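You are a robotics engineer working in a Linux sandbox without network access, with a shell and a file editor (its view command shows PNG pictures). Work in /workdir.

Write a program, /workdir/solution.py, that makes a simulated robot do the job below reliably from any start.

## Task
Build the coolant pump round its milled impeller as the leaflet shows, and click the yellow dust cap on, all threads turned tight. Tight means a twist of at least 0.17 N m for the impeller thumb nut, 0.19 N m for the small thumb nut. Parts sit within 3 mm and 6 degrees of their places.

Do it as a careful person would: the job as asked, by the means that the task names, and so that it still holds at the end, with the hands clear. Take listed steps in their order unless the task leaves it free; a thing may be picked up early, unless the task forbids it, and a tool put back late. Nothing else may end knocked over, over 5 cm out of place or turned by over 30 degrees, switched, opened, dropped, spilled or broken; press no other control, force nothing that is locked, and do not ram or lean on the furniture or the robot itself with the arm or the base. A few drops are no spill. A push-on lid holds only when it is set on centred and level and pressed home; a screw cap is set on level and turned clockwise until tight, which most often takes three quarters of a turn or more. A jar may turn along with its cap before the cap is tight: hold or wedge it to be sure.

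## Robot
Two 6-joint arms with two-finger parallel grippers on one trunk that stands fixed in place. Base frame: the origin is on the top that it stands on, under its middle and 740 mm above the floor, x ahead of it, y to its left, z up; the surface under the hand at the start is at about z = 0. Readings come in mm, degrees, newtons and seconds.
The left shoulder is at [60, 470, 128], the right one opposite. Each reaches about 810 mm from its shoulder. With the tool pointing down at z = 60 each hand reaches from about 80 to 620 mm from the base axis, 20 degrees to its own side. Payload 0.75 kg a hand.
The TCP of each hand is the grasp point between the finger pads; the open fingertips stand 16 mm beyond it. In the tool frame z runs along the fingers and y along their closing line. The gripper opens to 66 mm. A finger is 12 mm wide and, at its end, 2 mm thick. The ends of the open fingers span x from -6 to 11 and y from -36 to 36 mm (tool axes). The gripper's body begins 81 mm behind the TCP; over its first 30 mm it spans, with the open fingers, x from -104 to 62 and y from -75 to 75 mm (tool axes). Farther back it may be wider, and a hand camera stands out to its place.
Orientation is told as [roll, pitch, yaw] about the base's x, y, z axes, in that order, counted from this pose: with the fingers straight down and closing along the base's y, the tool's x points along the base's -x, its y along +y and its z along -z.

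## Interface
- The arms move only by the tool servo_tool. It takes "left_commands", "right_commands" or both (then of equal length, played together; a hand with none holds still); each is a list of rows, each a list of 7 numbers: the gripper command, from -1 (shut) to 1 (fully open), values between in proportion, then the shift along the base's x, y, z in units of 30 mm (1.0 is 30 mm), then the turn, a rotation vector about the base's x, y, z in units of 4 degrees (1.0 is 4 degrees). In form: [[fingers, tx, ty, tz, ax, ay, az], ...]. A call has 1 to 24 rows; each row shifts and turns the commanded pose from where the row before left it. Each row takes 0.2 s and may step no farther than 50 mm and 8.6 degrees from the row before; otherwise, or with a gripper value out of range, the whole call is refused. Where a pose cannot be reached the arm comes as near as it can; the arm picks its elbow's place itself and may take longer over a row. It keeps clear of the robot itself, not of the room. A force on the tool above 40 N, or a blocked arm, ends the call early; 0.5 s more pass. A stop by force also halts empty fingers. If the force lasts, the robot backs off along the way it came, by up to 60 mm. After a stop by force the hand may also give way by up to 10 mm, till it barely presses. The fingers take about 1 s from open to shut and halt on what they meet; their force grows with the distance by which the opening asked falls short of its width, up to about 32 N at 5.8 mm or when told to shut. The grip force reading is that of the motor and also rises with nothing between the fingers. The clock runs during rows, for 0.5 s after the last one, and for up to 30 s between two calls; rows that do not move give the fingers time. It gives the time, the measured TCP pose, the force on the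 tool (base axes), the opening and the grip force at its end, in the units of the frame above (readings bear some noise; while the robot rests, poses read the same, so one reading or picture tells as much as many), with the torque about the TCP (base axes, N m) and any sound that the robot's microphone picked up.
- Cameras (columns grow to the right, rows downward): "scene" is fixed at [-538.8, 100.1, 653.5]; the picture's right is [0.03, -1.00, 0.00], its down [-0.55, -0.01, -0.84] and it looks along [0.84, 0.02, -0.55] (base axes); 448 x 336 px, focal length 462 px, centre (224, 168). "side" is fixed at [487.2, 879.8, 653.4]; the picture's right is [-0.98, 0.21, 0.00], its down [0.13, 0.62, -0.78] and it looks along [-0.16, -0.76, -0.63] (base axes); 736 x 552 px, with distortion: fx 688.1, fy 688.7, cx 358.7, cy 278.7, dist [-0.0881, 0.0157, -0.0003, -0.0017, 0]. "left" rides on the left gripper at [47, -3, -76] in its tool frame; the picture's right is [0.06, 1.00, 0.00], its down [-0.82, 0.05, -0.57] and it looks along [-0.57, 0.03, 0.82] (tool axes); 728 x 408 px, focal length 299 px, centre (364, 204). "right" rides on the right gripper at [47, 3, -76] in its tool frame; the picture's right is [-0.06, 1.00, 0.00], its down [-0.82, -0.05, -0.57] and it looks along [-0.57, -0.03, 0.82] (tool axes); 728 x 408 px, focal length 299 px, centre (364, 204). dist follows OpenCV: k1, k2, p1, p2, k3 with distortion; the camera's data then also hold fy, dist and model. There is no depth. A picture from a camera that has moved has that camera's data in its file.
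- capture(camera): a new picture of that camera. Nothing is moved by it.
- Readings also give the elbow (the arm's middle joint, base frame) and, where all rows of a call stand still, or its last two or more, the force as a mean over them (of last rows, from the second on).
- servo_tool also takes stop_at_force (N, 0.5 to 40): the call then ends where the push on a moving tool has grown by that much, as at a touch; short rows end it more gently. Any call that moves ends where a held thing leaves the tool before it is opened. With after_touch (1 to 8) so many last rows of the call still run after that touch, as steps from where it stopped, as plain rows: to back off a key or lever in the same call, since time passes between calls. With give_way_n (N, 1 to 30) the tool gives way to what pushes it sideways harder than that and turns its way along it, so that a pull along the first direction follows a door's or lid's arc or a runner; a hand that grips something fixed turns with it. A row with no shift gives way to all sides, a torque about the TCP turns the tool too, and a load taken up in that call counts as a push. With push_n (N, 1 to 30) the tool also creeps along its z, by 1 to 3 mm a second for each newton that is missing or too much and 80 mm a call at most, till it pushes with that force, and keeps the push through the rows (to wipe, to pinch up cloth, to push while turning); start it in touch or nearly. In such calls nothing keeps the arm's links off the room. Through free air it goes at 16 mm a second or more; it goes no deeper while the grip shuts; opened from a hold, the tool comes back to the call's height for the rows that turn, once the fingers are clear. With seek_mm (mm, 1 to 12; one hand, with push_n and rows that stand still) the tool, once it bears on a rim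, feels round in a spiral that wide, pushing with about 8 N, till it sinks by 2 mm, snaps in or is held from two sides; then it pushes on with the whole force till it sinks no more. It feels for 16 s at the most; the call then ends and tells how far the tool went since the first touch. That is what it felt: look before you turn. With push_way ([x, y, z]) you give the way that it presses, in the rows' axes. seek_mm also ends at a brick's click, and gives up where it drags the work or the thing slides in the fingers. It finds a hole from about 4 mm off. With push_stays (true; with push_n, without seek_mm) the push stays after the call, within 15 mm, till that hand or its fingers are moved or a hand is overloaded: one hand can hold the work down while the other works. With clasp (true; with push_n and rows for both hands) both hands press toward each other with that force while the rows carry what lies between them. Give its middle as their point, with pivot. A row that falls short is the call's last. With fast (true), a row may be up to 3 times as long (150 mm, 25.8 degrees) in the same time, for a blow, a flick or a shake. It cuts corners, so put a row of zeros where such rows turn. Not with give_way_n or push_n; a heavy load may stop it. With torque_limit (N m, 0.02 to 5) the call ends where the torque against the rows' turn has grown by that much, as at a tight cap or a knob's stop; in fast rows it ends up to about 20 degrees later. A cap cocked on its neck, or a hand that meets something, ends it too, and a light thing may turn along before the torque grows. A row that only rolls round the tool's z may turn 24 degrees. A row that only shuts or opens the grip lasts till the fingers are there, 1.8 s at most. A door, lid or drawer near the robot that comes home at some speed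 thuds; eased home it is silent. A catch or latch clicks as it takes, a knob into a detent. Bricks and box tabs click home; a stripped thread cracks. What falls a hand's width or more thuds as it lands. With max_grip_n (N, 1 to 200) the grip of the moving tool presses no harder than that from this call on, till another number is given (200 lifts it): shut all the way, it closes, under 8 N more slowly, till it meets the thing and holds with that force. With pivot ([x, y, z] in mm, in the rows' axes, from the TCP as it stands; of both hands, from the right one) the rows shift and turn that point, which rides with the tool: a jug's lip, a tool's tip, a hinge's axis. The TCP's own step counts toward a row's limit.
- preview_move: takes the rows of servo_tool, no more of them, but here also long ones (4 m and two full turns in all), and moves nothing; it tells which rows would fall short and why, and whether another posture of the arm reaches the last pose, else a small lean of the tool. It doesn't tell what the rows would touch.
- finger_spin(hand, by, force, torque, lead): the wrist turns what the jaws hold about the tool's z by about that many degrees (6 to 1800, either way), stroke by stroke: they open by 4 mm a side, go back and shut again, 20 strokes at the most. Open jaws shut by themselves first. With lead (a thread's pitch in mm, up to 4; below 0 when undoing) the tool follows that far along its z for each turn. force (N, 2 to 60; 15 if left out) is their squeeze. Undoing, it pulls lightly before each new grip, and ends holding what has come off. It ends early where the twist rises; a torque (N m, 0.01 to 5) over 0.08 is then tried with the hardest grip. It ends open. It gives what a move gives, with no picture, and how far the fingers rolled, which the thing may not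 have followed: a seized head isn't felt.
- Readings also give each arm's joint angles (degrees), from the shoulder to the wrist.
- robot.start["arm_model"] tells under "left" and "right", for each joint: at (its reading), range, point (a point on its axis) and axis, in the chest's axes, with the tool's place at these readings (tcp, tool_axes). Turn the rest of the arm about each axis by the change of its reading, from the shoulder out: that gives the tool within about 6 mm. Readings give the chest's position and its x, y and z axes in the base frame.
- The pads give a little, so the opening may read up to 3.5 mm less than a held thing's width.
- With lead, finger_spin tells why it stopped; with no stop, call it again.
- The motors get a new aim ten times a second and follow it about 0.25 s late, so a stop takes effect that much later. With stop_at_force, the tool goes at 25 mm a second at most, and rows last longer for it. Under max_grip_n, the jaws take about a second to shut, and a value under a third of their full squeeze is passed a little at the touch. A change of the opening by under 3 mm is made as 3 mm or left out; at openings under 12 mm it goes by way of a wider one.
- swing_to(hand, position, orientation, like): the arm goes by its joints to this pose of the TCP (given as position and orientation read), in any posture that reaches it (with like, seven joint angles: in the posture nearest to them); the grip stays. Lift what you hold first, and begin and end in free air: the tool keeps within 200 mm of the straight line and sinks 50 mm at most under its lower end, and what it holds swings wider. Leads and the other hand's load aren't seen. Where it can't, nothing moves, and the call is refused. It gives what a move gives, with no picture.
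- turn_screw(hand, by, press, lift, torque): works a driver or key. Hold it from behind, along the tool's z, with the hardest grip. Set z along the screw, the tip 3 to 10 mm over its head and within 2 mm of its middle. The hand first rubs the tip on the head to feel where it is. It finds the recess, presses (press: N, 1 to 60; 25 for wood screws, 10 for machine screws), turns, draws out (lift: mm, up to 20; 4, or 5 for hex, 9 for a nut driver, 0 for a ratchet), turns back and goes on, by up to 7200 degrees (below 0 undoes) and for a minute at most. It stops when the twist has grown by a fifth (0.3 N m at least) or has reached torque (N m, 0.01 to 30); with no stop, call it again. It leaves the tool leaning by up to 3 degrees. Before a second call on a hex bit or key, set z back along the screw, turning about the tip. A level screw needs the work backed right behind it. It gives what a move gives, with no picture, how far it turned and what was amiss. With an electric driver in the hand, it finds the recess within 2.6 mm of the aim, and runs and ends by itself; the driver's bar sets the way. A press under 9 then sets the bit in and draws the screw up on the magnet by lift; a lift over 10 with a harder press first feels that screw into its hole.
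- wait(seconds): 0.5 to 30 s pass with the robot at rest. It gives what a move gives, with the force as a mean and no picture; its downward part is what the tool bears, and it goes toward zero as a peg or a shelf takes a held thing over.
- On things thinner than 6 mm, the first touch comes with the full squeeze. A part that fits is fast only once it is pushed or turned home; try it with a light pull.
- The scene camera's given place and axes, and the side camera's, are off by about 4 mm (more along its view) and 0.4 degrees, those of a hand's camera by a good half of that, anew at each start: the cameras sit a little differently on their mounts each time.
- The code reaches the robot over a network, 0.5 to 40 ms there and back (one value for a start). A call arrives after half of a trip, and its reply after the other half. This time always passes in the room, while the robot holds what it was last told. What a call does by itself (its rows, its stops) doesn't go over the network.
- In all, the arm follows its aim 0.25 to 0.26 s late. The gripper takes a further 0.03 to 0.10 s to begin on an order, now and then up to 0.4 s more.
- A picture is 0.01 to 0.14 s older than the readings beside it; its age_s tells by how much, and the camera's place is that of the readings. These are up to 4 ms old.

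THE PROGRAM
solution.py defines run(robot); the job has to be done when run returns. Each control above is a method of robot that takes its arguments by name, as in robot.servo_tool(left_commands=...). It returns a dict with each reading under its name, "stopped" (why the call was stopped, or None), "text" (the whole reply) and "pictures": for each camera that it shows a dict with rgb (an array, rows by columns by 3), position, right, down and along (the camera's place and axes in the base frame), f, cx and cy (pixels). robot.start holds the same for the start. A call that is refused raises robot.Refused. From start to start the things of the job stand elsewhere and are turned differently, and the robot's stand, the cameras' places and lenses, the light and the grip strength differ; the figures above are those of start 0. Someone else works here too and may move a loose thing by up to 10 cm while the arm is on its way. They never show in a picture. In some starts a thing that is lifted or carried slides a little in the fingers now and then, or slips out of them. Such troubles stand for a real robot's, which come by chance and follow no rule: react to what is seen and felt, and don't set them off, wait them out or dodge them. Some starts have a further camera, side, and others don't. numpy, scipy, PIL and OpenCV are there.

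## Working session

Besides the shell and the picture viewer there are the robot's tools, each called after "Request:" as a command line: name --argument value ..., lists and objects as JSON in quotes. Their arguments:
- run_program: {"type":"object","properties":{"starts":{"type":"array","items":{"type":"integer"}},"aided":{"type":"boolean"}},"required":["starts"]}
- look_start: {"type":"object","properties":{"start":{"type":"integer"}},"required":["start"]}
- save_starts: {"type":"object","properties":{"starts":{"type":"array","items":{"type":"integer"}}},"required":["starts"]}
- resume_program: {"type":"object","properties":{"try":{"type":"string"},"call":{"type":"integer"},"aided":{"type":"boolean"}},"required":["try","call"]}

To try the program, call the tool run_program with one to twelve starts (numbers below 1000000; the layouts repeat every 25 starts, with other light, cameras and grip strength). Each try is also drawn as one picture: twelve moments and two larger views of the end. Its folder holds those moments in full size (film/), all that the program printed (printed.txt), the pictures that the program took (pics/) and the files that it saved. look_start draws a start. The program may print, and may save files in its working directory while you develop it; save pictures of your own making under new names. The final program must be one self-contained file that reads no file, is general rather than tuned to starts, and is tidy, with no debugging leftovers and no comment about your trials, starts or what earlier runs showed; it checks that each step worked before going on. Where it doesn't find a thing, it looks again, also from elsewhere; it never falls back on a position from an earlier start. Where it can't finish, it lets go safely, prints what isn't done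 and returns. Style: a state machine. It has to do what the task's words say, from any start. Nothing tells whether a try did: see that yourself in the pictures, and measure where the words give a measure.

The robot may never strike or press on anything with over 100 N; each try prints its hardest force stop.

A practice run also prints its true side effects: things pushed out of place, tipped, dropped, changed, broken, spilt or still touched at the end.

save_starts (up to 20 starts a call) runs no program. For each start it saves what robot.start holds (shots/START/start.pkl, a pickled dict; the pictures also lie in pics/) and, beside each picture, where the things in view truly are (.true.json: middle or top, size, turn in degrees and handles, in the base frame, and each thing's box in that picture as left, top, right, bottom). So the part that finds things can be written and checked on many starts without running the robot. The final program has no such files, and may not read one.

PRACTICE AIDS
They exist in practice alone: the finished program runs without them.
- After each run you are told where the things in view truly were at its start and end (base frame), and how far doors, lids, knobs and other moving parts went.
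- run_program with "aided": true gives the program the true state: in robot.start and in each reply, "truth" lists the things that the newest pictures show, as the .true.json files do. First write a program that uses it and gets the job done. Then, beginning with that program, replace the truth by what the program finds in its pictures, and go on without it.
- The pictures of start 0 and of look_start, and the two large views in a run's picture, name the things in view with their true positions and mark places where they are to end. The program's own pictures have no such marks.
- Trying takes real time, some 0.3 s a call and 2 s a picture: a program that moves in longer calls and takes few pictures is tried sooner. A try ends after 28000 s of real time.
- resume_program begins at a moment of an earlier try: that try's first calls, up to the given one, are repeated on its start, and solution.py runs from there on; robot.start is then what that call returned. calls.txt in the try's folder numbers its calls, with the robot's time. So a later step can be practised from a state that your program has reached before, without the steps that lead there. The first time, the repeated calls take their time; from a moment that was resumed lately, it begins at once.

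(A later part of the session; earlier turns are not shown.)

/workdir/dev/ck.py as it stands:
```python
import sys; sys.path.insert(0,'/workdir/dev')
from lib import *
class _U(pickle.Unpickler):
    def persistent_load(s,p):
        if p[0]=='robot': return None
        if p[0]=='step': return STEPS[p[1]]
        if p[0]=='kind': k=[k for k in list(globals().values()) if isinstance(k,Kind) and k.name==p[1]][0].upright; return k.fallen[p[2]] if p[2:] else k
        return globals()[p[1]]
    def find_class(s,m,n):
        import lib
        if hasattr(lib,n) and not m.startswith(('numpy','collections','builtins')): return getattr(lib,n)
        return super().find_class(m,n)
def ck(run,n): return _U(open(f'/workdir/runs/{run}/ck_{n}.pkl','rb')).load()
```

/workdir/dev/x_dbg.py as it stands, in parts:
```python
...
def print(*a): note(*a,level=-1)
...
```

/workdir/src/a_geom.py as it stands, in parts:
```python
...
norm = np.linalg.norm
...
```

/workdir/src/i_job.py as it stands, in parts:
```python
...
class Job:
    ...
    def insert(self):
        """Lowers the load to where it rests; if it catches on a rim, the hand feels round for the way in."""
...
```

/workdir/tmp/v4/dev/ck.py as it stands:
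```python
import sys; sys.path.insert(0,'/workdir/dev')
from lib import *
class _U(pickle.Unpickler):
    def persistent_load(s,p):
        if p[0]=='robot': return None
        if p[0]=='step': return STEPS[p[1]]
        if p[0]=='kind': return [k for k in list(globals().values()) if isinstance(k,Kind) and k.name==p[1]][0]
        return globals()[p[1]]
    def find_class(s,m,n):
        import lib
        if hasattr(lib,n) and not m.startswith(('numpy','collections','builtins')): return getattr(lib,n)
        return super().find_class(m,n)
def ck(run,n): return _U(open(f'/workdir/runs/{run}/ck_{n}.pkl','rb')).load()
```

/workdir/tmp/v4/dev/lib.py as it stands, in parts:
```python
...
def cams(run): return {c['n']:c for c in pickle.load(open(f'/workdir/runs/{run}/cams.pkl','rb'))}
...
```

```bash
cd /workdir; wc -l tmp/rp3_04*.txt; pgrep -f rp3.py; grep -h "NONE\|DEAD\|Error" tmp/rp3_04*.txt; cat tmp/rp3_04*.txt | grep -o " d\b\| i[0-9]*" | sort | uniq -c | sort -k1 -n -r | head -30 | tr '\n' ' '; echo; N=5 dev/sum 043 | cut -c1-230
```

```text
 132 tmp/rp3_040.txt
 128 tmp/rp3_042.txt
 260 total
040_start604 impeller d NONE@[651.  71.]
040_start610 casing NONE@[598.  91.] d d d d
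042_start20810 casing NONE@[607.  51.] d NONE@[623.  58.] d d
    599  d      72  i      32  i2      11  i4       9  i14       3  i6       3  i5       1  i7       1  i3       1  i13 
= 043_start20805: align 15, approach 14, back_off 3, calibrate 1, check 12, find 13, find_pedestal 1, insert 12, pick 14, release 12, screw 4, search 1, set_down 2, 
[491]   set down at [149.9 -28.7   0.9] tilt 0.10 lean 0.53 [79.8 27.  91.9 -2.7 61.7  2.9] 12.50
[697]   preview right hand would fall short: row 2 (row 2: the arm would meet the robot's body; short by 28.0 mm and 0.0 degrees
[720]   set down at [149.3 -30.7   1. ] tilt 0.20 lean 8.19 [79.6 31.8 83.9 -2.2 72.6  3.1] 11.60
= 043_start20809: align 17, approach 15, back_off 5, calibrate 1, check 12, find 14, find_pedestal 1, insert 12, pick 15, release 12, screw 4, search 2, set_down 3, 
[358]   set down at [133.  209.7  -0.2] tilt 0.10 lean 7.60 [-73.9  -5.3 141.   -4.6  32.5  -0.5] 20.00
[577]   set down at [301.7 -45.3   0.7] tilt 0.34 lean 0.24 [ 62.2  33.1  79.3  -6.2  67.1 -43.8] 13.60
[716]   detours [(33, 16), (46, 16), (50, 16), (61, 16)]
[735]   detours [(79, 10), (126, 10), (129, 10), (134, 10)]
[746]   set down at [135.6   0.3   1.1] tilt 0.19 lean 9.29 [81.8 38.3 73.7 -4.7 76.9  5.9] 16.60
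= 043_start30009: align 13, approach 17, back_off 1, calibrate 1, check 12, find 16, find_pedestal 1, insert 12, pick 16, release 12, screw 4, search 3, set_down 3, 
[316]   set down at [133.9 209.2   0.1] tilt 0.48 lean 8.11 [-73.   -5.5 141.3  -5.7  31.9   1.3] 15.80
[483]   set down at [  45.2 -135.6   -0.6] tilt 0.60 lean 0.22 [ 94.5   8.3 119.9  -6.1  51.5 -41.4] 12.40
[616]   detours [(45, 16), (50, 16), (53, 16), (69, 16)]
[635]   detours [(81, 10), (128, 10), (129, 10), (134, 10)]
[645]   set down at [136.1   0.7   1.2] tilt 0.07 lean 8.85 [81.9 38.2 74.  -4.9 76.2  6.1] 13.20
= 043_start30011: align 14, approach 14, back_off 2, calibrate 1, check 12, find 13, find_pedestal 1, insert 12, pick 14, release 12, screw 4, search 1, set_down 2, 
[555]   set down at [239.4 -44.7   1.3] tilt 0.35 lean 0.30 [68.2 29.1 88.6 -2.4 63.1  8.3] 11.40
[680]   set down at [238.8 -43.4   1.3] tilt 0.49 lean 0.68 [68.2 28.5 89.5 -2.2 61.8  8. ] 13.10
= 043_start30034: align 14, approach 16, back_off 2, calibrate 1, check 12, find 16, find_pedestal 1, insert 12, pick 16, recover 1, release 12, screw 4, search 3, set_down 3, 
[281]   set down at [149.6 193.7  -0.2] tilt 0.26 lean 8.15 [-72.5  -2.4 137.3  -2.6  32.9 -15.1] 16.70
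[447]   set down at [300.6 -44.5   0.4] tilt 0.12 lean 0.68 [ 62.1  32.8  80.1  -5.6  65.9 -44.1] 12.30
[726]   detours [(40, 17), (44, 17), (51, 17), (52, 17)]
[744]   detours [(83, 10), (128, 10), (130, 10), (134, 10)]
[755]   set down at [136.7   0.8   0.9] tilt 0.33 lean 8.86 [81.9 38.1 74.2 -5.  76.2  6.5] 14.40
= 043_start30036: align 19, approach 16, back_off 7, calibrate 1, check 13, find 12, find_pedestal 1, insert 14, pick 16, press 1, release 13, retake 1, screw 4, set_down 2, 
[219]   sought [ 1.8 -1.6  9.5] [-4.0, -5.8, 14.4] ["left joints allow a turn about the tool's z of: [170.0, -170.0]", 'the left
[675]   set down at [240.1 -43.9   1.1] tilt 0.26 lean 0.39 [68.1 29.4 88.2 -2.2 63.3 -6.5] 14.70
[797]   set down at [242.4 -43.6   0.7] tilt 0.30 lean 1.90 [67.6 27.9 90.6 -1.7 60.3 -7.5] 15.90
```

```bash
cd /workdir && python3 - <<'EOF'
import sys; sys.path.insert(0,'/workdir/dev')
from ck import *
import re
for d in sorted(glob.glob('/workdir/runs/04[023]_start*')+glob.glob('/workdir/runs/033_start*')):
    try: cams=pickle.load(open(d+'/cams.pkl','rb'))
    except Exception as e: print(d,e); continue
    last={}; held=set(); out=[]
    for c in cams:
        if c['load']: held.add(c['load'].split()[-1])
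        for t in c['truth'] or []:
            nm=t['name']; key=nm.split()[-1]
            if nm in('dowel pin','small thumb nut'): continue
            p=np.array(t['centre'][:2])
            if nm in last and norm(p-last[nm])>15 and key not in held: out.append((c['n'],nm,last[nm],p))
            last[nm]=p
    if out: print(d.split('/')[-1],out)
EOF
grep -v "^[23] " runs/043_start30036/log.txt | awk '/\[19[0-9]\]/{p=1} /\[26[0-9]\]/{p=0} p' | grep -v "pedestal True\|load share\|overview" | cut -c3-200 | head -40; grep -B6 -A3 "== retake" runs/043_start30036/log.txt | cut -c1-200
```

```text
033_start412 [(92, 'bronze spacer', array([286., 357.]), array([318., 274.]))]
033_start417 [(89, 'bronze spacer', array([268., 282.]), array([351., 330.]))]
040_start601 [(382, 'pump casing', array([559., 285.]), array([605., 327.]))]
040_start606 [(43, 'shaft seal', array([415., 177.]), array([470., 247.]))]
043_start30009 [(97, 'bronze spacer', array([264., 401.]), array([244., 467.]))]
[196]   off 2 [-0.4  0.2 -0.1] [ 0.1  0.1 -0.3]
[196] == insert dowel pin t=0
[202]   lower 3.00 [ 1.  -0.3 -2. ] [3.1, -2.6, 13.0]
[202] == release dowel pin t=190
[205] == check dowel pin t=195
[206]  CHECK dowel pin share 0.74 n 30 [ 0.3  0.7 11.6 -1.2  0.1  0. ] seat 0.57 others 0.75
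[206]    truth dowel pin [  0.  -52.3  46. ] [26.0, 66.0] tilt 0 ped [276.0, 120.0] -135.00
[206] == retake dowel pin t=0
[217] == insert dowel pin t=0
[218]   lower 3 [-0.6  0.3 13.2] [0.2, -2.7, 13.5]
[219]   sought [ 1.8 -1.6  9.5] [-4.0, -5.8, 14.4] ["left joints allow a turn about the tool's z of: [170.0, -170.0]", 'the left tool went since the first touch: [2.3, -1.8, -3.9]']
[219] == back_off dowel pin t=223
[221] == align dowel pin t=226
[233]   off 2 [2.7 0.1 4.4] [-0.2 -0.5  0.4]
[233] == back_off dowel pin t=0
[234] == align dowel pin t=237
[246]   off 2 [2.1 0.4 3.3] [-0.1  0.1  0.1]
[246] == back_off dowel pin t=0
[247] == align dowel pin t=248
[259]   off 2 [ 2.   0.3 -2.7] [-3.9 -3.3  0.8]
[259] == back_off dowel pin t=0
1 [202]   lower 3.00 [ 1.  -0.3 -2. ] [3.1, -2.6, 13.0]
0 [202] == release dowel pin t=190
0 [205] == check dowel pin t=195
1 [206]   pedestal True share 0.73 n 108 [ 0.3  0.2  1.8  0.  -0.  -0. ]
0 [206]  CHECK dowel pin share 0.74 n 30 [ 0.3  0.7 11.6 -1.2  0.1  0. ] seat 0.57 others 0.75
0 [206]    truth dowel pin [  0.  -52.3  46. ] [26.0, 66.0] tilt 0 ped [276.0, 120.0] -135.00
0 [206] == retake dowel pin t=0
3 [206]   route gap 52 ends [51.5 51.8]
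1 [209]   pedestal True share 0.76 n 114 [ 0.   0.3  0.1  0.   0.  -0. ]
1 [217]   load share 0.59 [-0.4  0.6  1.9 -0.2  0.4  0.1] w 6.40
```

```bash
cd /workdir && ls src dev tmp bak && wc -l src/*.py && tar czf bak/v10.tgz src dev && grep -n "def see_seated" -A70 src/*.py | head -150
```

```text
bak:
v1.tgz
v2.tgz
v3.tgz
v4.tgz
v5.tgz
v6.tgz
v7.tgz
v8.tgz
v9.tgz

dev:
base.py
build.sh
ck.py
ed.py
h_exp.py
jl.py
lg
lib.py
lib_dbg.py
plot.py
shapes.py
sum
x_cfg.py
x_dbg.py
x_fric.py
x_fric2.py
x_id.py
x_lab.py
x_one.py
x_spin.py
x_two.py

src:
a_geom.py
b_shape.py
c_parts.py
d_vision.py
e_arm.py
f_sight.py
g_room.py
h_plan.py
i_job.py

tmp:
a.png
allviews.pkl
b.png
b1.py
b2.py
ba.py
before.py
bound.pkl
c1.py
c2.py
c3.py
c4.py
c5.py
c6.py
c7.py
c8.py
cal.pkl
ck_s_cap.pkl
ck_s_casepick.pkl
ck_s_casing.pkl
ck_s_cover.pkl
ck_s_first.pkl
ck_s_nut.pkl
ck_s_spin.pkl
ck_snug377.pkl
ck_snug655.pkl
d1.py
d2.py
d3.py
e.py
e1.py
e2.py
e3.py
e4.py
ends_041.png
exp1.py
exp218.py
f2.py
f3.py
f4.py
f5.py
f_misc.png
f_misc2.png
f_nut.png
f_pin.png
fake.py
fall.py
fing.py
fing2.py
fr.py
fr2.py
fr3.py
fr4.py
fr5.py
g1.png
g1.py
i1.py
inner.py
inner_041.png
j1.py
j2.py
j3.py
js.pkl
k1.py
k2.py
k3.py
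k4.py
l1.py
leaf.py
log.pkl
mont.py
o.png
o1.txt
o2.txt
p1.out
p1.py
pedviews.pkl
pins.py
pins_041.png
r1.py
rp.py
rp2.py
rp3.py
rp3_040.txt
rp3_042.txt
s1.py
s2.py
s3.py
s4.py
s5.py
s6.py
s7.py
src_old
t1.py
t10.py
t11.py
t12.py
t13.py
t14.py
t15.py
t2.py
t3.py
t4.py
t5.py
t6.py
t7.py
t8.py
t9.py
truth.pkl
unused.py
v.png
v1.png
v1.py
v2.py
v4
x_creep.py
x_drop.py
x_lost.py
x_slip.py
x_tip.py
z.py
    86 src/a_geom.py
   127 src/b_shape.py
   248 src/c_parts.py
   186 src/d_vision.py
   378 src/e_arm.py
   197 src/f_sight.py
   157 src/g_room.py
   276 src/h_plan.py
   571 src/i_job.py
  2226 total
src/i_job.py:126:    def see_seated(self, picture):
src/i_job.py-127-        """Where a picture shows the step's part at its seat or above it, if it does."""
src/i_job.py-128-        kind, back = self.step.kind, inverse(picture.camera)
src/i_job.py-129-        seat, screens = self.pedestal.T @ self.seat, self.room.hiding(picture)
src/i_job.py-130-        spread = (1, 1, 1.5, 1.5, 1.5, 3 if kind.period else 0.1)
src/i_job.py-131-        fits = [picture.fit(kind.shape, back @ seat @ pose(UP * height), spread, (4, 2.5, 1.5, 1.5), screens)
src/i_job.py-132-                for height in np.arange(0, self.step.entry + 3, 3)]
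src/i_job.py-133-        fit = max(fits, key=lambda f: f.worth + 0.08 * (f is fits[0]))
src/i_job.py-134-        note(f" CHECK {kind.name} share {fit.share:.2f} n {fit.count:.0f}", step_between(back @ seat, fit.T), "seat", fits[0].share, "others", max(f.share for f in fits[2:]))  #dbg
src/i_job.py-135-        return picture.camera @ fit.T if fit.share > 0.45 else None
src/i_job.py-136-
src/i_job.py-137-    def sink(self, arm, T, point, least=1.0):
src/i_job.py-138-        """Creeps till a point of the tool is as at pose T, going down by least at any rate."""
src/i_job.py-139-        way = arm.miss(T, point)
src/i_job.py-140-        way[2] = min(way[2], -least)
src/i_job.py-141-        if not arm.creep(way):
src/i_job.py-142-            raise Trouble("the hand was stopped on its way down")
src/i_job.py-143-
src/i_job.py-144-    def over_seat(self, height):
src/i_job.py-145-        """The tool's pose with the load that high above its seat."""
src/i_job.py-146-        return self.calibration.pedestal() @ pose(UP * height) @ self.seat @ inverse(self.arm.held)
src/i_job.py-147-
src/i_job.py-148-    def off_seat(self):
src/i_job.py-149-        """How far the load's foot lies from its seat."""
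src/i_job.py-150-        return -self.arm.miss(self.over_seat(0), self.arm.held[:3, 3])
src/i_job.py-151-
src/i_job.py-152-    def lower(self, way_left, slow_above, push):
src/i_job.py-153-        """Creeps down, by short steps at either end, till the hand pushes that hard or something snaps.
src/i_job.py-154-
src/i_job.py-155-        way_left tells how far the load has to go; it is steered sideways only above slow_above.
src/i_job.py-156-        """
src/i_job.py-157-        arm, limit = self.arm, np.clip(self.arm.push, 2, 6) + push      # the joints' friction reads as a push
src/i_job.py-158-        for _ in range(40):
src/i_job.py-159-            way = way_left()
src/i_job.py-160-            if arm.push > limit or way[2] > 4 or arm.snapped:
src/i_job.py-161-                break
src/i_job.py-162-            down = 3 if -way[2] > slow_above - 4 else np.clip(-way[2] - 3, 3, 6)
src/i_job.py-163-            whole = arm.creep(np.r_[way[:2] * (-way[2] > slow_above), -down])
src/i_job.py-164-            note("  lower", down, -way_left() @ rot_z(arm.angles[0]), arm.reply[arm.hand + "_ft_force"], level=1 if arm.push > limit else 2)  #dbg
src/i_job.py-165-            if not whole:
src/i_job.py-166-                break
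src/i_job.py-167-
src/i_job.py-168-    def take_hold(self):
src/i_job.py-169-        """Shuts the fingers on the chosen thing. Tells whether they hold something of its width."""
src/i_job.py-170-        arm, thing, kind = self.arm, self.thing, self.step.kind
src/i_job.py-171-        arm.grip(0, kind.squeeze)
src/i_job.py-172-        arm.snapped = False
src/i_job.py-173-        if abs(arm.width - thing.kind.width + 1) > 4:
src/i_job.py-174-            note("  wrong width", arm.width)  #dbg
src/i_job.py-175-            return False
src/i_job.py-176-        self.room.forget(thing)
src/i_job.py-177-        self.room.pins_left, thing.in_holder = self.room.pins_left - thing.in_holder, False
src/i_job.py-178-        arm.load, arm.held, thing.likeness = thing, inverse(arm.pose) @ thing.T, 0.75
src/i_job.py-179-        arm.held[1, 3] -= carry(arm.held @ self.grasp, TIP)[1]
src/i_job.py-180-        arm.held, self.grasp, thing.kind = arm.held @ thing.kind.lie, inverse(thing.kind.lie) @ self.grasp, kind
src/i_job.py-181-        self.see_load(arm, arm.look())
src/i_job.py-182-        return True
src/i_job.py-183-
src/i_job.py-184-    def let_go(self, opening):
src/i_job.py-185-        arm = self.arm
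src/i_job.py-186-        arm.ease()
src/i_job.py-187-        arm.load = None
src/i_job.py-188-        arm.grip(opening)
src/i_job.py-189-        arm.rise(max(arm.pose[2, 3] + 40, 150 * (norm(arm.pose[:2, 3] - self.pedestal.T[:2, 3]) < 100)))
src/i_job.py-190-
src/i_job.py-191-    # States
src/i_job.py-192-
src/i_job.py-193-    def set_up(self):
src/i_job.py-194-        pictures = {name: Picture(data) for name, data in self.robot.start["pictures"].items()}
src/i_job.py-195-        for arm in self.arms:
src/i_job.py-196-            picture = pictures.pop(arm.hand, None)
```

```bash
cd /workdir && cat src/i_job.py
```

```text
# ----------------------------------------------------------------------- job

class GiveUp(Exception):
    """The job cannot be finished."""


class Job:
    """The state machine. Each state is a method that returns the next one."""

    def __init__(self, robot):
        self.robot, self.calibration = robot, Calibration()
        self.arms = [Arm(robot, hand, self.calibration) for hand in MOUNTS]
        self.room = Room(self.arms)
        self.planner, self.pedestal = Planner(self.arms, self.room), self.room.pedestal
        self.steps, self.tries, self.parked = list(STEPS), Counter(), []
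        self.arm = self.thing = self.grasp = self.seat = self.last_place = None
        self.direct = False                 # whether the grasp serves for the seat
        self.turned, self.fast = 0.0, False  # how far a nut has been turned; whether it is tight, or the cap is home

    @property
    def step(self):
        return self.steps[0]

    def run(self, state=None):
        state = state or self.set_up
        try:
            while state:
                note_state(self, state)  #dbg
                try:
                    state = state()
                except (Trouble, ValueError, self.robot.Refused) as trouble:
                    print(f"Trouble: {trouble}")
                    self.attempt("getting over trouble", 6)
                    state = self.recover
        except GiveUp as reason:
            print(f"Giving up: {reason}")
            self.stand_down()
        print("Not done: " + ", ".join(step.kind.name for step in self.steps) if self.steps else "The pump is built.")

    def attempt(self, what, limit):
        self.tries[what] += 1
        if self.tries[what] > limit:
            raise GiveUp(f"{what} has failed {limit} times")

    # Moving and looking

    def travel(self, arm, goal):
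        """Goes to a pose or to angles, after parking the other arm."""
        for other in self.arms:
            if other is not arm:
                self.park(other)
        if arm in self.parked:
            self.parked.remove(arm)
            arm.adrift = True       # a stop of the other arm resets this one's aim too
        self.drive(arm, arm.angles_for(goal) if goal.ndim == 2 else goal)

    def drive(self, arm, angles):
        for _ in range(3):
            path = next(filter(arm.reaches, self.room.routes(arm, angles)), None)
            if path is None:
                raise NoWay(f"the {arm.hand} arm finds no way")
            if arm.follow(path):
                return
            if arm.reply["stopped"]:
                arm.rise(arm.pose[2, 3] + 30)
        raise Trouble(f"the {arm.hand} arm does not get through")

    def park(self, arm):
        if arm not in self.parked:
            arm.opening = arm.opening if arm.load else arm.OPEN
            self.drive(arm, self.planner.parking(arm))
            self.parked.append(arm)

    def fixed_views(self):
        """New pictures of the fixed cameras, with both arms out of the way."""
        for arm in self.arms:
            self.park(arm)
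        return [Picture(self.robot.capture(camera=name)["pictures"][name])
                for name in ("scene", "side") if name in self.robot.start["pictures"]]

    def look_round(self, hints):
        """A hand's picture of a piece of the table that has not been searched yet, if there is one."""
        arm, angles = self.planner.lookout(hints)
        if arm:
            self.travel(arm, angles)
            return arm.look()

    def see_pedestal(self, arm, picture, reach=0, least=0.33, if_hidden=False):
        """Improves the calibration by a picture of the pedestal. Tells whether it was seen about where expected."""
        shape, T = self.pedestal.kind.shape, inverse(picture.camera) @ self.calibration.pedestal()
        screens = [(arm.load.kind.shape, inverse(arm.mount) @ arm.held)] if arm.load else []
        screens += [(self.step.kind.shape, T @ self.seat)] if not arm.load and self.seat is not None else []
        if reach < 20 and picture.visible_edges(shape, T, screens)[4].sum() < 18:
            note("  pedestal hidden")  #dbg
            return if_hidden
        if reach > 10:
            spread = (30, 30, 10, 5, 5, 8)
            fit = picture.search(shape, T, spread, reach, range(-6, 7, 3), screens)
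            for _ in range(2):
                finer = picture.fit(shape, fit.T, spread, (10, 6, 4, 2.5, 1.5, 1.5), screens)
                fit = max(fit, finer, key=lambda f: f.worth)
        else:
            fit = picture.fit(shape, T, (5, 5, 5, 2, 2, 2), screens=screens)
            if reach:
                wider = picture.search(shape, T, (5, 5, 5, 2, 2, 2), reach, screens=screens)
                fit = max(fit, wider, key=lambda f: f.worth)
        seen = fit.share > least and fit.count > 15 and self.calibration.learn(arm, fit, 60)
        note(f"  pedestal {seen} share {fit.share:.2f} n {fit.count:.0f}", step_between(T, fit.T), level=0 if not seen else 1 if reach else 2)  #dbg
        self.pedestal.T = self.calibration.pedestal()
        return seen

    def track_pedestal(self, arm, picture):
        """Like see_pedestal, for a pedestal that may have been pushed since it was last seen."""
        self.calibration.pedestal_nudged()
        if self.see_pedestal(arm, picture, 15):
            return True
        self.calibration.pedestal_anew(self.pedestal.T)
        return self.see_pedestal(arm, picture, 80, least=0.4)

    def see_load(self, arm, picture):
        """Finds how the load sits in the fingers."""
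        fit = fit_in_hand(picture, arm.load, arm.held, arm.mount, self.room.hiding(picture))
        note(f"  load share {fit.share:.2f}", step_between(arm.held, arm.mount @ fit.T), "w", arm.width, level=1 if norm(step_between(arm.held, arm.mount @ fit.T)) < 3 and fit.share > 0.5 else 0)  #dbg
        arm.held, arm.load.likeness = arm.mount @ fit.T, max(fit.share, 0.75)

    def see_seated(self, picture):
        """Where a picture shows the step's part at its seat or above it, if it does."""
        kind, back = self.step.kind, inverse(picture.camera)
        seat, screens = self.pedestal.T @ self.seat, self.room.hiding(picture)
        spread = (1, 1, 1.5, 1.5, 1.5, 3 if kind.period else 0.1)
        fits = [picture.fit(kind.shape, back @ seat @ pose(UP * height), spread, (4, 2.5, 1.5, 1.5), screens)
                for height in np.arange(0, self.step.entry + 3, 3)]
        fit = max(fits, key=lambda f: f.worth + 0.08 * (f is fits[0]))
        note(f" CHECK {kind.name} share {fit.share:.2f} n {fit.count:.0f}", step_between(back @ seat, fit.T), "seat", fits[0].share, "others", max(f.share for f in fits[2:]))  #dbg
        return picture.camera @ fit.T if fit.share > 0.45 else None

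    def sink(self, arm, T, point, least=1.0):
        """Creeps till a point of the tool is as at pose T, going down by least at any rate."""
        way = arm.miss(T, point)
        way[2] = min(way[2], -least)
        if not arm.creep(way):
            raise Trouble("the hand was stopped on its way down")

    def over_seat(self, height):
        """The tool's pose with the load that high above its seat."""
        return self.calibration.pedestal() @ pose(UP * height) @ self.seat @ inverse(self.arm.held)

    def off_seat(self):
        """How far the load's foot lies from its seat."""
        return -self.arm.miss(self.over_seat(0), self.arm.held[:3, 3])

    def lower(self, way_left, slow_above, push):
        """Creeps down, by short steps at either end, till the hand pushes that hard or something snaps.

        way_left tells how far the load has to go; it is steered sideways only above slow_above.
        """
        arm, limit = self.arm, np.clip(self.arm.push, 2, 6) + push      # the joints' friction reads as a push
        for _ in range(40):
            way = way_left()
            if arm.push > limit or way[2] > 4 or arm.snapped:
                break
            down = 3 if -way[2] > slow_above - 4 else np.clip(-way[2] - 3, 3, 6)
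            whole = arm.creep(np.r_[way[:2] * (-way[2] > slow_above), -down])
            note("  lower", down, -way_left() @ rot_z(arm.angles[0]), arm.reply[arm.hand + "_ft_force"], level=1 if arm.push > limit else 2)  #dbg
            if not whole:
                break

    def take_hold(self):
        """Shuts the fingers on the chosen thing. Tells whether they hold something of its width."""
        arm, thing, kind = self.arm, self.thing, self.step.kind
        arm.grip(0, kind.squeeze)
        arm.snapped = False
        if abs(arm.width - thing.kind.width + 1) > 4:
            note("  wrong width", arm.width)  #dbg
            return False
        self.room.forget(thing)
        self.room.pins_left, thing.in_holder = self.room.pins_left - thing.in_holder, False
        arm.load, arm.held, thing.likeness = thing, inverse(arm.pose) @ thing.T, 0.75
        arm.held[1, 3] -= carry(arm.held @ self.grasp, TIP)[1]
        arm.held, self.grasp, thing.kind = arm.held @ thing.kind.lie, inverse(thing.kind.lie) @ self.grasp, kind
        self.see_load(arm, arm.look())
        return True

    def let_go(self, opening):
        arm = self.arm
        arm.ease()
        arm.load = None
        arm.grip(opening)
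        arm.rise(max(arm.pose[2, 3] + 40, 150 * (norm(arm.pose[:2, 3] - self.pedestal.T[:2, 3]) < 100)))

    # States

    def set_up(self):
        pictures = {name: Picture(data) for name, data in self.robot.start["pictures"].items()}
        for arm in self.arms:
            picture = pictures.pop(arm.hand, None)
            if picture is None or arm.width < arm.OPEN - 5:
                arm.grip(arm.OPEN)
                picture = arm.look()
            arm.find_mount(picture)
            arm.view = arm.mounted(picture)
        board = find_leaflet(list(pictures.values()))
        note("leaflet", board[:2, 3], bearing(board[:3, 0]))  #dbg
        self.room.add_leaflet(board)
        return self.find_pedestal

    def find_pedestal(self):
        self.attempt("finding the pedestal", 5)
        self.pedestal.T, self.room.searched[:] = None, False
        pictures = self.fixed_views()
        while all(pictures):
            found = [thing for picture in pictures
                     for thing in sightings(picture, [self.pedestal.kind], self.room.fixtures)]
            if found:
                self.pedestal.T = max(found, key=lambda thing: thing.likeness).T
                self.calibration.pedestal_anew(self.pedestal.T)
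                for picture in pictures:
                    self.room.observe(picture)
                return self.calibrate
            self.room.observe(pictures[0])
            pictures = [self.look_round([(np.array([250, 0]), 250, 1)])]
        return self.find_pedestal

    def calibrate(self):
        """Each arm looks at the pedestal from three sides; once it knows its errors, one side will do."""
        for arm in [arm for arm in self.arms if not arm.calibrated] or [self.arm]:
            good, wanted = 0, 1 if arm.calibrated else 3
            for angles in self.planner.pedestal_views(arm):
                self.travel(arm, angles)
                picture = arm.look()
                good += self.see_pedestal(arm, picture, 15 if good else 60, least=0.4)
                if good == wanted:
                    break
            else:
                self.calibration.arm_anew(arm)
                return self.find_pedestal
            arm.calibrated = True
            self.room.observe(arm.mounted(picture))
            note("offsets", arm.hand, self.calibration.errors(arm)[0], self.calibration.state[36:])  #dbg
        return self.carry_on

    def carry_on(self):
        """Takes up the step where it was left."""
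        if self.arm and self.arm.load:
            return self.align
        return self.find if self.seat is None else self.check

    def next_step(self):
        self.tries.clear()
        self.last_place, self.seat, self.turned, self.fast = None, None, 0.0, False
        return self.find if self.steps else self.finish

    def find(self):
        """Chooses the likeliest of the parts that the step may need."""
        things = [thing for thing in self.room.things if thing.kind.upright is self.step.kind]
        if not things:
            return self.search
        near = self.arm.pose[:2, 3] if self.arm and self.last_place is not None else np.zeros(2)
        self.thing = max(things, key=lambda thing: thing.worth - norm(thing.T[:2, 3] - near) / 500)
        return self.approach

    def search(self):
        """Looks over the table, first with the fixed cameras, till the step's part is seen."""
        self.attempt(f"finding the {self.step.kind.name}", 6)
        room, kind = self.room, self.step.kind
        room.searched[:] = False
        hints = [(self.pedestal.T[:3, 3], 330, 1)]
        hints += [(place, 120, 4) for place in (self.last_place, room.lost.get(kind)) if place is not None]
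        hints += [(thing.T[:3, 3], 40, 20) for thing in room.things
                  if thing.kind.colours == kind.colours and thing.scale < 0.7]
        pictures = self.fixed_views()
        while all(pictures):
            for picture in pictures:
                room.observe(picture)
            if any(thing.kind.upright is kind for thing in room.things):
                return self.find
            pictures = [self.look_round(hints)]
        room.mirages.clear()
        room.lose(kind, room.lost.get(kind))
        return self.search

    def approach(self):
        """Hovers by the part till a picture confirms it and the best grasp lies straight ahead."""
        kind, hover = self.step.kind, None
        self.attempt(f"getting to the {kind.name}", 16)
        self.last_place = self.thing.T[:3, 3]
        for _ in range(4):
            plan = self.planner.plan(self.thing, self.step, self.arm if hover is not None else None)
            if plan is None:
                break
            arm, self.grasp, self.direct = plan
            note(f" plan {arm.hand} lean {np.degrees(np.arcsin(self.grasp[2, 0])):.0f} direct {self.direct}", arm.angles_for(self.thing.T @ self.grasp), self.thing.T[:3, 3], level=1 if hover is not None else 0)  #dbg
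            T = self.thing.T @ self.grasp
            if hover is not None and arm is self.arm and norm(step_between(hover, T)) < 20:
                if arm.reaches(arm.angles_for(np.array([T @ pose(-30 * UP), T, *lift_off(T)]))):
                    return self.pick
                self.planner.banned.append((arm, T))
                continue
            self.arm, hover, arm.opening = arm, T, arm.OPEN
            try:
                self.travel(arm, self.planner.hover(arm, self.thing, T))
            except NoWay:
                self.planner.banned.append((arm, T))
                return self.approach
            seen = [thing for thing in self.room.observe(arm.look())
                    if thing.kind.upright is kind and thing.likeness > thing.kind.least_share]
            if not seen:
                self.planner.banned.append((arm, T))
                break
            if self.thing not in seen and self.thing in self.room.things:
                self.room.dismiss(self.thing)
            self.thing = min(seen, key=lambda thing: norm(thing.T[:3, 3] - self.thing.T[:3, 3]))
        else:
            return self.approach
        self.room.dismiss(self.thing)
        return self.find

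    def pick(self):
        arm, thing, kind = self.arm, self.thing, self.thing.kind
        self.attempt(f"gripping the {kind.name}", 10)
        tip, deep = tip_for(kind), kind.deep

        def short_of_grasp(distance):
            return thing.T @ self.grasp @ pose(-distance * UP)

        arm.opening = opening_for(kind)
        arm.glide(short_of_grasp(deep + 32))
        arm.glide(short_of_grasp(deep + 22))
        self.sink(arm, short_of_grasp(deep + 10), tip)
        picture = arm.look()
        start = inverse(picture.camera) @ thing.T
        spread = (2, 2, 0.5, 2, 2, 0.1) if kind is PIN else (5, 5, 1.5, 0.4, 0.4, 5 if kind.period else 0.1)
        fit = picture.search(kind.shape, start, spread, 6, screens=self.room.hiding(picture))
        note(f"  spot share {fit.share:.2f}", step_between(start, fit.T), level=1)  #dbg
        if fit.share < kind.least_share:
            self.planner.banned.append((arm, short_of_grasp(0)))
            return self.approach
        thing.T = picture.camera @ fit.T if kind is PIN else level(picture.camera @ fit.T)
        for distance in (deep + 3, deep / 2 + 1, 2.5, 0.3):
            self.sink(arm, short_of_grasp(distance), tip, 0.3)
        note("  at grasp", step_between(short_of_grasp(0), arm.pose), level=1)  #dbg
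        if norm(arm.miss(short_of_grasp(0), tip)) > 3.5 or not self.take_hold():
            arm.grip(opening_for(kind))
            arm.glide(short_of_grasp(deep + 30))
            return self.approach
        for T in lift_off(arm.pose):
            arm.glide(T, 8)
        self.see_load(arm, arm.look())
        return self.align if self.direct else self.set_down

    def set_down(self):
        """Puts the load on a free piece of the table, to take it anew from there."""
        arm = self.arm
        self.attempt(f"moving the {self.step.kind.name}", 7)
        thing, (_, place) = arm.load, self.planner.resting_place(arm, self.step, arm.held)
        if place is None:
            raise GiveUp("there is no free place on the table")
        self.seat = None
        self.travel(arm, pose(UP * 50) @ place @ inverse(arm.held))
        self.see_load(arm, arm.look())
        arm.glide(pose(UP * 22) @ place @ inverse(arm.held))
        self.lower(lambda: -UP * carry(arm.pose @ arm.held, thing.kind.rim)[:, 2].min(), 50, 6)
        T = arm.pose @ arm.held
        note("  set down at", T[:3, 3], "tilt", tilt_of(T), "lean", tilt_of(arm.pose @ pose(axes=DOWN)), arm.angles, arm.push)  #dbg
        middle = carry(T, UP * thing.kind.height / 2)
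        thing.T = pose(middle * [1, 1, 0], level(T)[:3, :3] if thing.kind.period else None)
        self.let_go(arm.width + 18)
        self.room.things.append(thing)
        self.thing = thing
        return self.approach

    def align(self):
        """Brings the load just over what guides it, watching the pedestal on the way down."""
        arm, step = self.arm, self.step
        self.attempt(f"lining up the {step.kind.name}", 10)
        costs = self.planner.seat_costs(arm, step, inverse(arm.held)[None], elbow=35)[0]
        if costs.min() > NEVER / 2 or step.pitch and abs(arm.held[2, 2]) < np.cos(np.radians(4)):
            return self.set_down
        self.seat = step.seats[costs.argmin()]
        high = max(step.entry + 40, STUD_TOP + 20 - self.seat[2, 3])
        self.travel(arm, self.planner.overview(arm, self.over_seat(high)))
        picture = arm.look()
        self.see_load(arm, picture)
        if not self.track_pedestal(arm, picture):
            return self.find_pedestal
        if norm(self.off_seat()[:2]) > 12:
            self.travel(arm, self.over_seat(high))
        arm.glide(self.over_seat(step.entry + 28))
        arm.glide(self.over_seat(step.entry + 20))
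        for height in (14, 9, 5, 2):
            self.sink(arm, self.over_seat(step.entry + height), arm.held[:3, 3])
            if height < 10:
                picture = arm.look()
                if height == 5:
                    self.see_load(arm, picture)
                if not self.see_pedestal(arm, picture, 8 * (height == 9), if_hidden=True):
                    return self.back_off
            note("  off", height, (self.off_seat() - UP * (step.entry + height)) @ rot_z(arm.angles[0]), rotvec((arm.pose @ inverse(self.over_seat(0)))[:3, :3]), level=1 if height == 2 else 2)  #dbg
        near_enough = 1.15 + 0.1 * self.tries[f"lining up the {step.kind.name}"]
        return self.insert if norm(self.off_seat()[:2]) < near_enough else self.back_off

    def back_off(self):
        self.arm.rise(self.over_seat(self.step.entry + 38)[2, 3], 6)
        return self.align

    def insert(self):
        """Lowers the load to where it rests; if it catches on a rim, the hand feels round for the way in."""
        arm, step = self.arm, self.step
        slack = min(3.2, (step.entry - step.rest) / 2 + 0.3)
        for last in (False, True):
            self.lower(lambda: -self.off_seat() + UP * step.rest, step.entry - step.rest, step.push)
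            aside = norm(self.off_seat()[:2])
            if self.off_seat()[2] < step.rest + slack and aside < 5:
                self.fast = arm.snapped
                return self.screw if step.pitch else self.press if step.kind is CAP and not self.fast else self.release
            if last or step.kind is PIN and aside > 1.8:
                return self.back_off
            arm.seek(step.push + 4)
            note("  sought", self.off_seat(), arm.reply[arm.hand + "_ft_force"], [l[:300] for l in arm.reply["text"].splitlines() if not l.startswith(("left_", "right_", "time", "chest"))])  #dbg

    def screw(self):
        """Turns a nut down, stroke by stroke and slowly toward the end, till it is tight."""
        arm, step, kind = self.arm, self.step, self.step.kind
        arm.load, thread = None, 360 * step.rest / step.pitch
        arm.ease(0.5)
        for _ in range(40):
            start, easy = arm.angles[5], thread - 60 - self.turned
            by, pace = (easy, 23) if easy > 5 else (100, 5)
            free = arm.twist(max(min(by, 150 - start), 0), pace, torque_limit=0.12)
            self.turned += arm.angles[5] - start
            note(f"  stroke {self.turned:.0f} tip", carry(inverse(self.pedestal.T @ self.seat) @ arm.pose, tip_for(kind)), f"j6 {arm.angles[5]:.0f} w {arm.width} Tq {arm.torque:.2f}", arm.reply[arm.hand + "_ft_force"], arm.slack, level=1)  #dbg
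            if abs(arm.width - kind.width + 1) > 4:
                raise Trouble(f"the fingers have lost the {kind.name}")
            if (not free or arm.torque > 0.12) and self.tighten():
                self.fast = True
                return self.release
            strayed = norm(carry(inverse(self.pedestal.T @ self.seat) @ arm.pose, tip_for(kind))[:2]) > 4
            if not free or strayed or arm.angles[5] > 140:
                self.regrip(max(step.rest * (1 - self.turned / thread), 0))
        raise GiveUp(f"the {kind.name} does not get tight")

    def regrip(self, height):
        """Winds the open hand back and takes a nut that stands that high above its seat, upright and on its axis."""
        arm, kind = self.arm, self.step.kind
        arm.ease()
        arm.grip(kind.width + 9)
        arm.twist(-150 - arm.angles[5])
        place = carry(self.pedestal.T @ self.seat, UP * (height + kind.grip_z))
        tip = (tip_for(kind) + TIP) / 2 if self.tries["tightening"] else tip_for(kind)  # farther from the pads' edge
        T = pose(place, righting(-arm.pose[:3, 2]) @ arm.pose[:3, :3]) @ pose(-tip)
        for aside, above, lean in ((1.8, 2.5, 1.5), (3, 4, 3), (3.5, 4.5, 3), (4.5, 6, 4)):
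            way = arm.miss(T, tip)
            if norm(way[:2]) < aside and abs(way[2]) < above and norm(step_between(arm.pose, T)[3:]) < lean:
                arm.ease(0.3)
                return arm.grip(0)
            arm.glide(T)
            note("  recentre", way, arm.miss(T, tip_for(kind)), level=1)  #dbg
        raise Trouble(f"the hand has strayed from the {kind.name}")

    def tighten(self):
        """Turns on in small steps while the twist grows. Tells whether it has reached its mark.

        The mark allows for the wrist's friction and some more, less each time the fingers have slid close to it.
        """
        arm, last, most = self.arm, 0.0, 0.0
        mark = self.step.tight + max(0.08 - 0.01 * self.tries["tightening"], 0.05)
        for count in range(16):
            if arm.angles[5] > 165:
                break
            arm.twist(2.5)
            twist, last = (arm.torque + last) / 2, arm.torque
            note(f"  tighten j6 {arm.angles[5]:.1f} Tq {arm.torque:.3f}", level=1)  #dbg
            if twist > mark:
                print(f"Tight: {self.step.kind.name}, {twist:.2f} N m, {self.turned / 360:.1f} turns")
                return True
            most = max(most, twist)
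            if count > 3 and twist < max(0.07, most - 0.08):
                break
        self.tries["tightening"] += most > self.step.tight
        return False

    def press(self):
        """Lets the cap go and pushes it home with the shut fingertips."""
        arm, kind = self.arm, self.step.kind
        note("  cap rests", self.off_seat())  #dbg
        top = carry(self.pedestal.T @ self.seat, UP * kind.height)
        self.let_go(let_go_at(kind))
        if not arm.snapped:
            arm.grip(0)
            arm.glide(shifted(arm.pose, top + 18 * UP - carry(arm.pose, TIP)))
            self.lower(lambda: top - carry(arm.pose, TIP), 6, 29)
        self.fast = arm.snapped or carry(arm.pose, TIP)[2] < top[2] + 2.3
        return self.release

    def release(self):
        self.let_go(let_go_at(self.step.kind))
        return self.check

    def check(self):
        """Looks, from elsewhere too if need be, whether the part sits on its seat."""
        arm, step, kind = self.arm, self.step, self.step.kind
        tracked = False
        for angles in [None, *self.planner.pedestal_views(arm)[:3]]:
            if angles is not None:
                arm.opening = arm.OPEN
                self.travel(arm, angles)
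            picture = arm.look()
            tracked = self.track_pedestal(arm, picture)
            T = self.see_seated(picture) if tracked else None
            if T is not None:
                break
        else:
            if not tracked:
                return self.find_pedestal
            self.room.lose(kind, self.pedestal.T[:3, 3])
            self.seat, self.fast = None, False
            return self.find
        note_truth(self)  #dbg
        if T[2, 3] > self.seat[2, 3] + 3.5 or (step.pitch or kind is CAP) and not self.fast:
            self.thing.T = T
            return self.retake
        if kind is CAP and arm.snapped:
            print("The cap has clicked on.")
        whole = self.pedestal.kind
        whole.shape = whole.shape.joined(kind.shape, bearing(self.seat[:3, 0]), self.seat[2, 3], self.seat[:2, 3], 0.5)
        self.steps.pop(0)
        return self.next_step

    def retake(self):
        """Grips a part anew that is on the pedestal but not home."""
        arm, kind = self.arm, self.step.kind
        self.attempt(f"seating the {kind.name}", 4)
        T, deep = self.thing.T @ self.grasp, kind.deep
        arm.opening, self.fast = let_go_at(kind) + 2, False
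        self.travel(arm, shifted(T, UP * max(deep + 35, 150 - T[2, 3])))
        self.see_pedestal(arm, arm.look(), 15)
        arm.glide(shifted(T, UP * (deep + 20)))
        for height in (deep + 10, deep + 3, deep / 2 + 1, 2.5, 0.3):
            self.sink(arm, shifted(T, UP * height), tip_for(kind), 0.3)
        return self.insert if self.take_hold() else self.release

    def recover(self):
        """Gets the hand into free air after trouble, and starts the step over."""
        for arm in self.arms:
            if arm.load and arm.width < 0.4 * arm.load.kind.width:
                self.room.lose(arm.load.kind, arm.pose[:3, 3])
                arm.load = None
                if norm(arm.pose[:2, 3] - self.pedestal.T[:2, 3]) > 110:
                    self.seat = None
            if arm not in self.parked:
                if not arm.load:
                    arm.grip(max(arm.opening, arm.width + 8))
                arm.rise(max(arm.pose[2, 3] + 20, 150))
        if self.pedestal.T is None or not all(arm.calibrated for arm in self.arms):
            return self.find_pedestal
        return self.carry_on

    def finish(self):
        for arm in self.arms:
            self.park(arm)

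    def stand_down(self):
        """Puts down what is held and clears the hands, as far as that can be done."""
        self.tries.clear()
        for action in [self.set_down] * bool(self.arm and self.arm.load) + [self.recover, self.finish]:
            with contextlib.suppress(Trouble, GiveUp, ValueError, self.robot.Refused):
                action()


def run(robot):
    Job(robot).run()
```

```bash
cd /workdir && ls runs | tail -20 && grep -h "CHECK" runs/04[23]_*/log.txt | awk '{print}' | grep "dowel" | head -60
```

```text
041_start722
041_start723
042_start20800
042_start20801
042_start20802
042_start20803
042_start20804
042_start20805
042_start20806
042_start20807
042_start20808
042_start20809
042_start20810
042_start20824
043_start20805
043_start20809
043_start30009
043_start30011
043_start30034
043_start30036
0 [182]  CHECK dowel pin share 0.70 n 24 [ 0.2  0.2 -0.2  0.1  0.4  0. ] seat 0.70 others 0.46
0 [222]  CHECK dowel pin share 0.68 n 18 [ 0.2  0.1 -0.4  0.3  0.3  0. ] seat 0.68 others 0.32
0 [173]  CHECK dowel pin share 0.64 n 24 [-0.1  0.  -0.1 -0.2 -0.   0. ] seat 0.64 others 0.49
0 [212]  CHECK dowel pin share 0.67 n 24 [-0.2  0.3 -0.1 -0.2  0.3  0. ] seat 0.67 others 0.43
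0 [178]  CHECK dowel pin share 0.91 n 22 [-0.2 -0.  -0.5  0.1 -0.1  0. ] seat 0.91 others 0.67
0 [233]  CHECK dowel pin share 0.78 n 22 [-0.2 -0.1 -0.6  0.3 -0.1 -0. ] seat 0.78 others 0.56
0 [166]  CHECK dowel pin share 0.70 n 24 [ 0.  -0.2  0.1  0.1  0.  -0. ] seat 0.70 others 0.72
0 [212]  CHECK dowel pin share 0.79 n 24 [ 0.1  0.1 -0.2  0.5  0.1 -0. ] seat 0.79 others 0.58
0 [170]  CHECK dowel pin share 0.80 n 24 [-0.1  0.1  0.  -0.   0.3 -0. ] seat 0.80 others 0.81
0 [214]  CHECK dowel pin share 0.83 n 22 [-0.2  0.1 -0.2  0.1  0.  -0. ] seat 0.83 others 0.58
0 [175]  CHECK dowel pin share 0.71 n 24 [ 0.  -0.3  0.6  0.5 -0.3  0. ] seat 0.71 others 0.71
0 [228]  CHECK dowel pin share 0.64 n 24 [-0.1 -0.2  0.3  0.2 -0.3  0. ] seat 0.64 others 0.63
0 [192]  CHECK dowel pin share 0.86 n 22 [ 0.1 -0.2 -0.6 -0.1  0.2 -0. ] seat 0.86 others 0.57
0 [246]  CHECK dowel pin share 0.71 n 24 [ 0.   0.1 -0.3 -0.   0.   0. ] seat 0.71 others 0.64
0 [181]  CHECK dowel pin share 0.89 n 22 [-0.2 -0.2 -0.4  0.3 -0.5 -0. ] seat 0.89 others 0.65
0 [224]  CHECK dowel pin share 0.85 n 22 [-0.1  0.1 -0.3  0.   0.2 -0. ] seat 0.85 others 0.57
0 [170]  CHECK dowel pin share 0.00 n 0 [0. 0. 0. 0. 0. 0.] seat 0.00 others 0.13
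0 [173]  CHECK dowel pin share 0.74 n 23 [ 0.1  0.1 -0.3 -0.2 -0.5 -0. ] seat 0.74 others 0.48
0 [212]  CHECK dowel pin share 0.77 n 17 [-0.3 -0.1 -0.   0.2  0.  -0. ] seat 0.77 others 0.38
0 [185]  CHECK dowel pin share 0.73 n 24 [ 0.1 -0.   0.2 -0.2 -0.2  0. ] seat 0.73 others 0.51
0 [224]  CHECK dowel pin share 0.63 n 24 [ 0.  -0.1  0.1 -0.1  0.1 -0. ] seat 0.63 others 0.63
0 [190]  CHECK dowel pin share 0.77 n 22 [-0.2 -0.  -0.5  0.2 -0.2 -0. ] seat 0.77 others 0.55
0 [230]  CHECK dowel pin share 0.80 n 22 [-0.3 -0.  -0.4  0.4 -0.  -0. ] seat 0.80 others 0.51
0 [219]  CHECK dowel pin share 0.82 n 16 [ 0.2 -0.1 -0.1  0.3 -0.  -0. ] seat 0.82 others 0.38
0 [272]  CHECK dowel pin share 0.61 n 24 [ 0.3  0.2  0.1 -0.2 -0.6  0. ] seat 0.61 others 0.43
0 [187]  CHECK dowel pin share 0.62 n 24 [ 0.1  0.1  0.5 -0.3  0.2 -0. ] seat 0.62 others 0.61
0 [225]  CHECK dowel pin share 0.56 n 24 [-0.4 -0.1  0.3  0.3 -0.1 -0. ] seat 0.56 others 0.62
0 [185]  CHECK dowel pin share 0.71 n 24 [-0.3  0.  -0.   0.2  0.2 -0. ] seat 0.71 others 0.73
0 [263]  CHECK dowel pin share 0.60 n 24 [-0.1 -0.2  0.3  0.1 -0.4  0. ] seat 0.60 others 0.63
0 [187]  CHECK dowel pin share 0.74 n 24 [ 0.4 -0.3 -0.  -0.2 -0.3  0. ] seat 0.74 others 0.73
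0 [226]  CHECK dowel pin share 0.67 n 24 [-0.2 -0.2  0.4  0.2 -0.1  0. ] seat 0.67 others 0.70
0 [176]  CHECK dowel pin share 0.68 n 24 [-0.1 -0.   0.3  0.  -0.2 -0. ] seat 0.68 others 0.68
0 [214]  CHECK dowel pin share 0.63 n 24 [-0.4  0.1  0.   0.3  0.8 -0. ] seat 0.63 others 0.68
0 [173]  CHECK dowel pin share 0.79 n 24 [-0.1  0.1  0.4 -0.2 -0.3 -0. ] seat 0.79 others 0.80
0 [212]  CHECK dowel pin share 0.71 n 24 [-0.   0.5  0.4 -0.1  0.7  0. ] seat 0.71 others 0.70
0 [167]  CHECK dowel pin share 0.67 n 24 [-0.2 -0.5  0.6  0.3 -0.9 -0. ] seat 0.67 others 0.69
0 [206]  CHECK dowel pin share 0.74 n 30 [ 0.3  0.7 11.6 -1.2  0.1  0. ] seat 0.57 others 0.75
0 [282]  CHECK dowel pin share 0.75 n 24 [-0.5  0.   0.2  0.4  0.6 -0. ] seat 0.75 others 0.76
```

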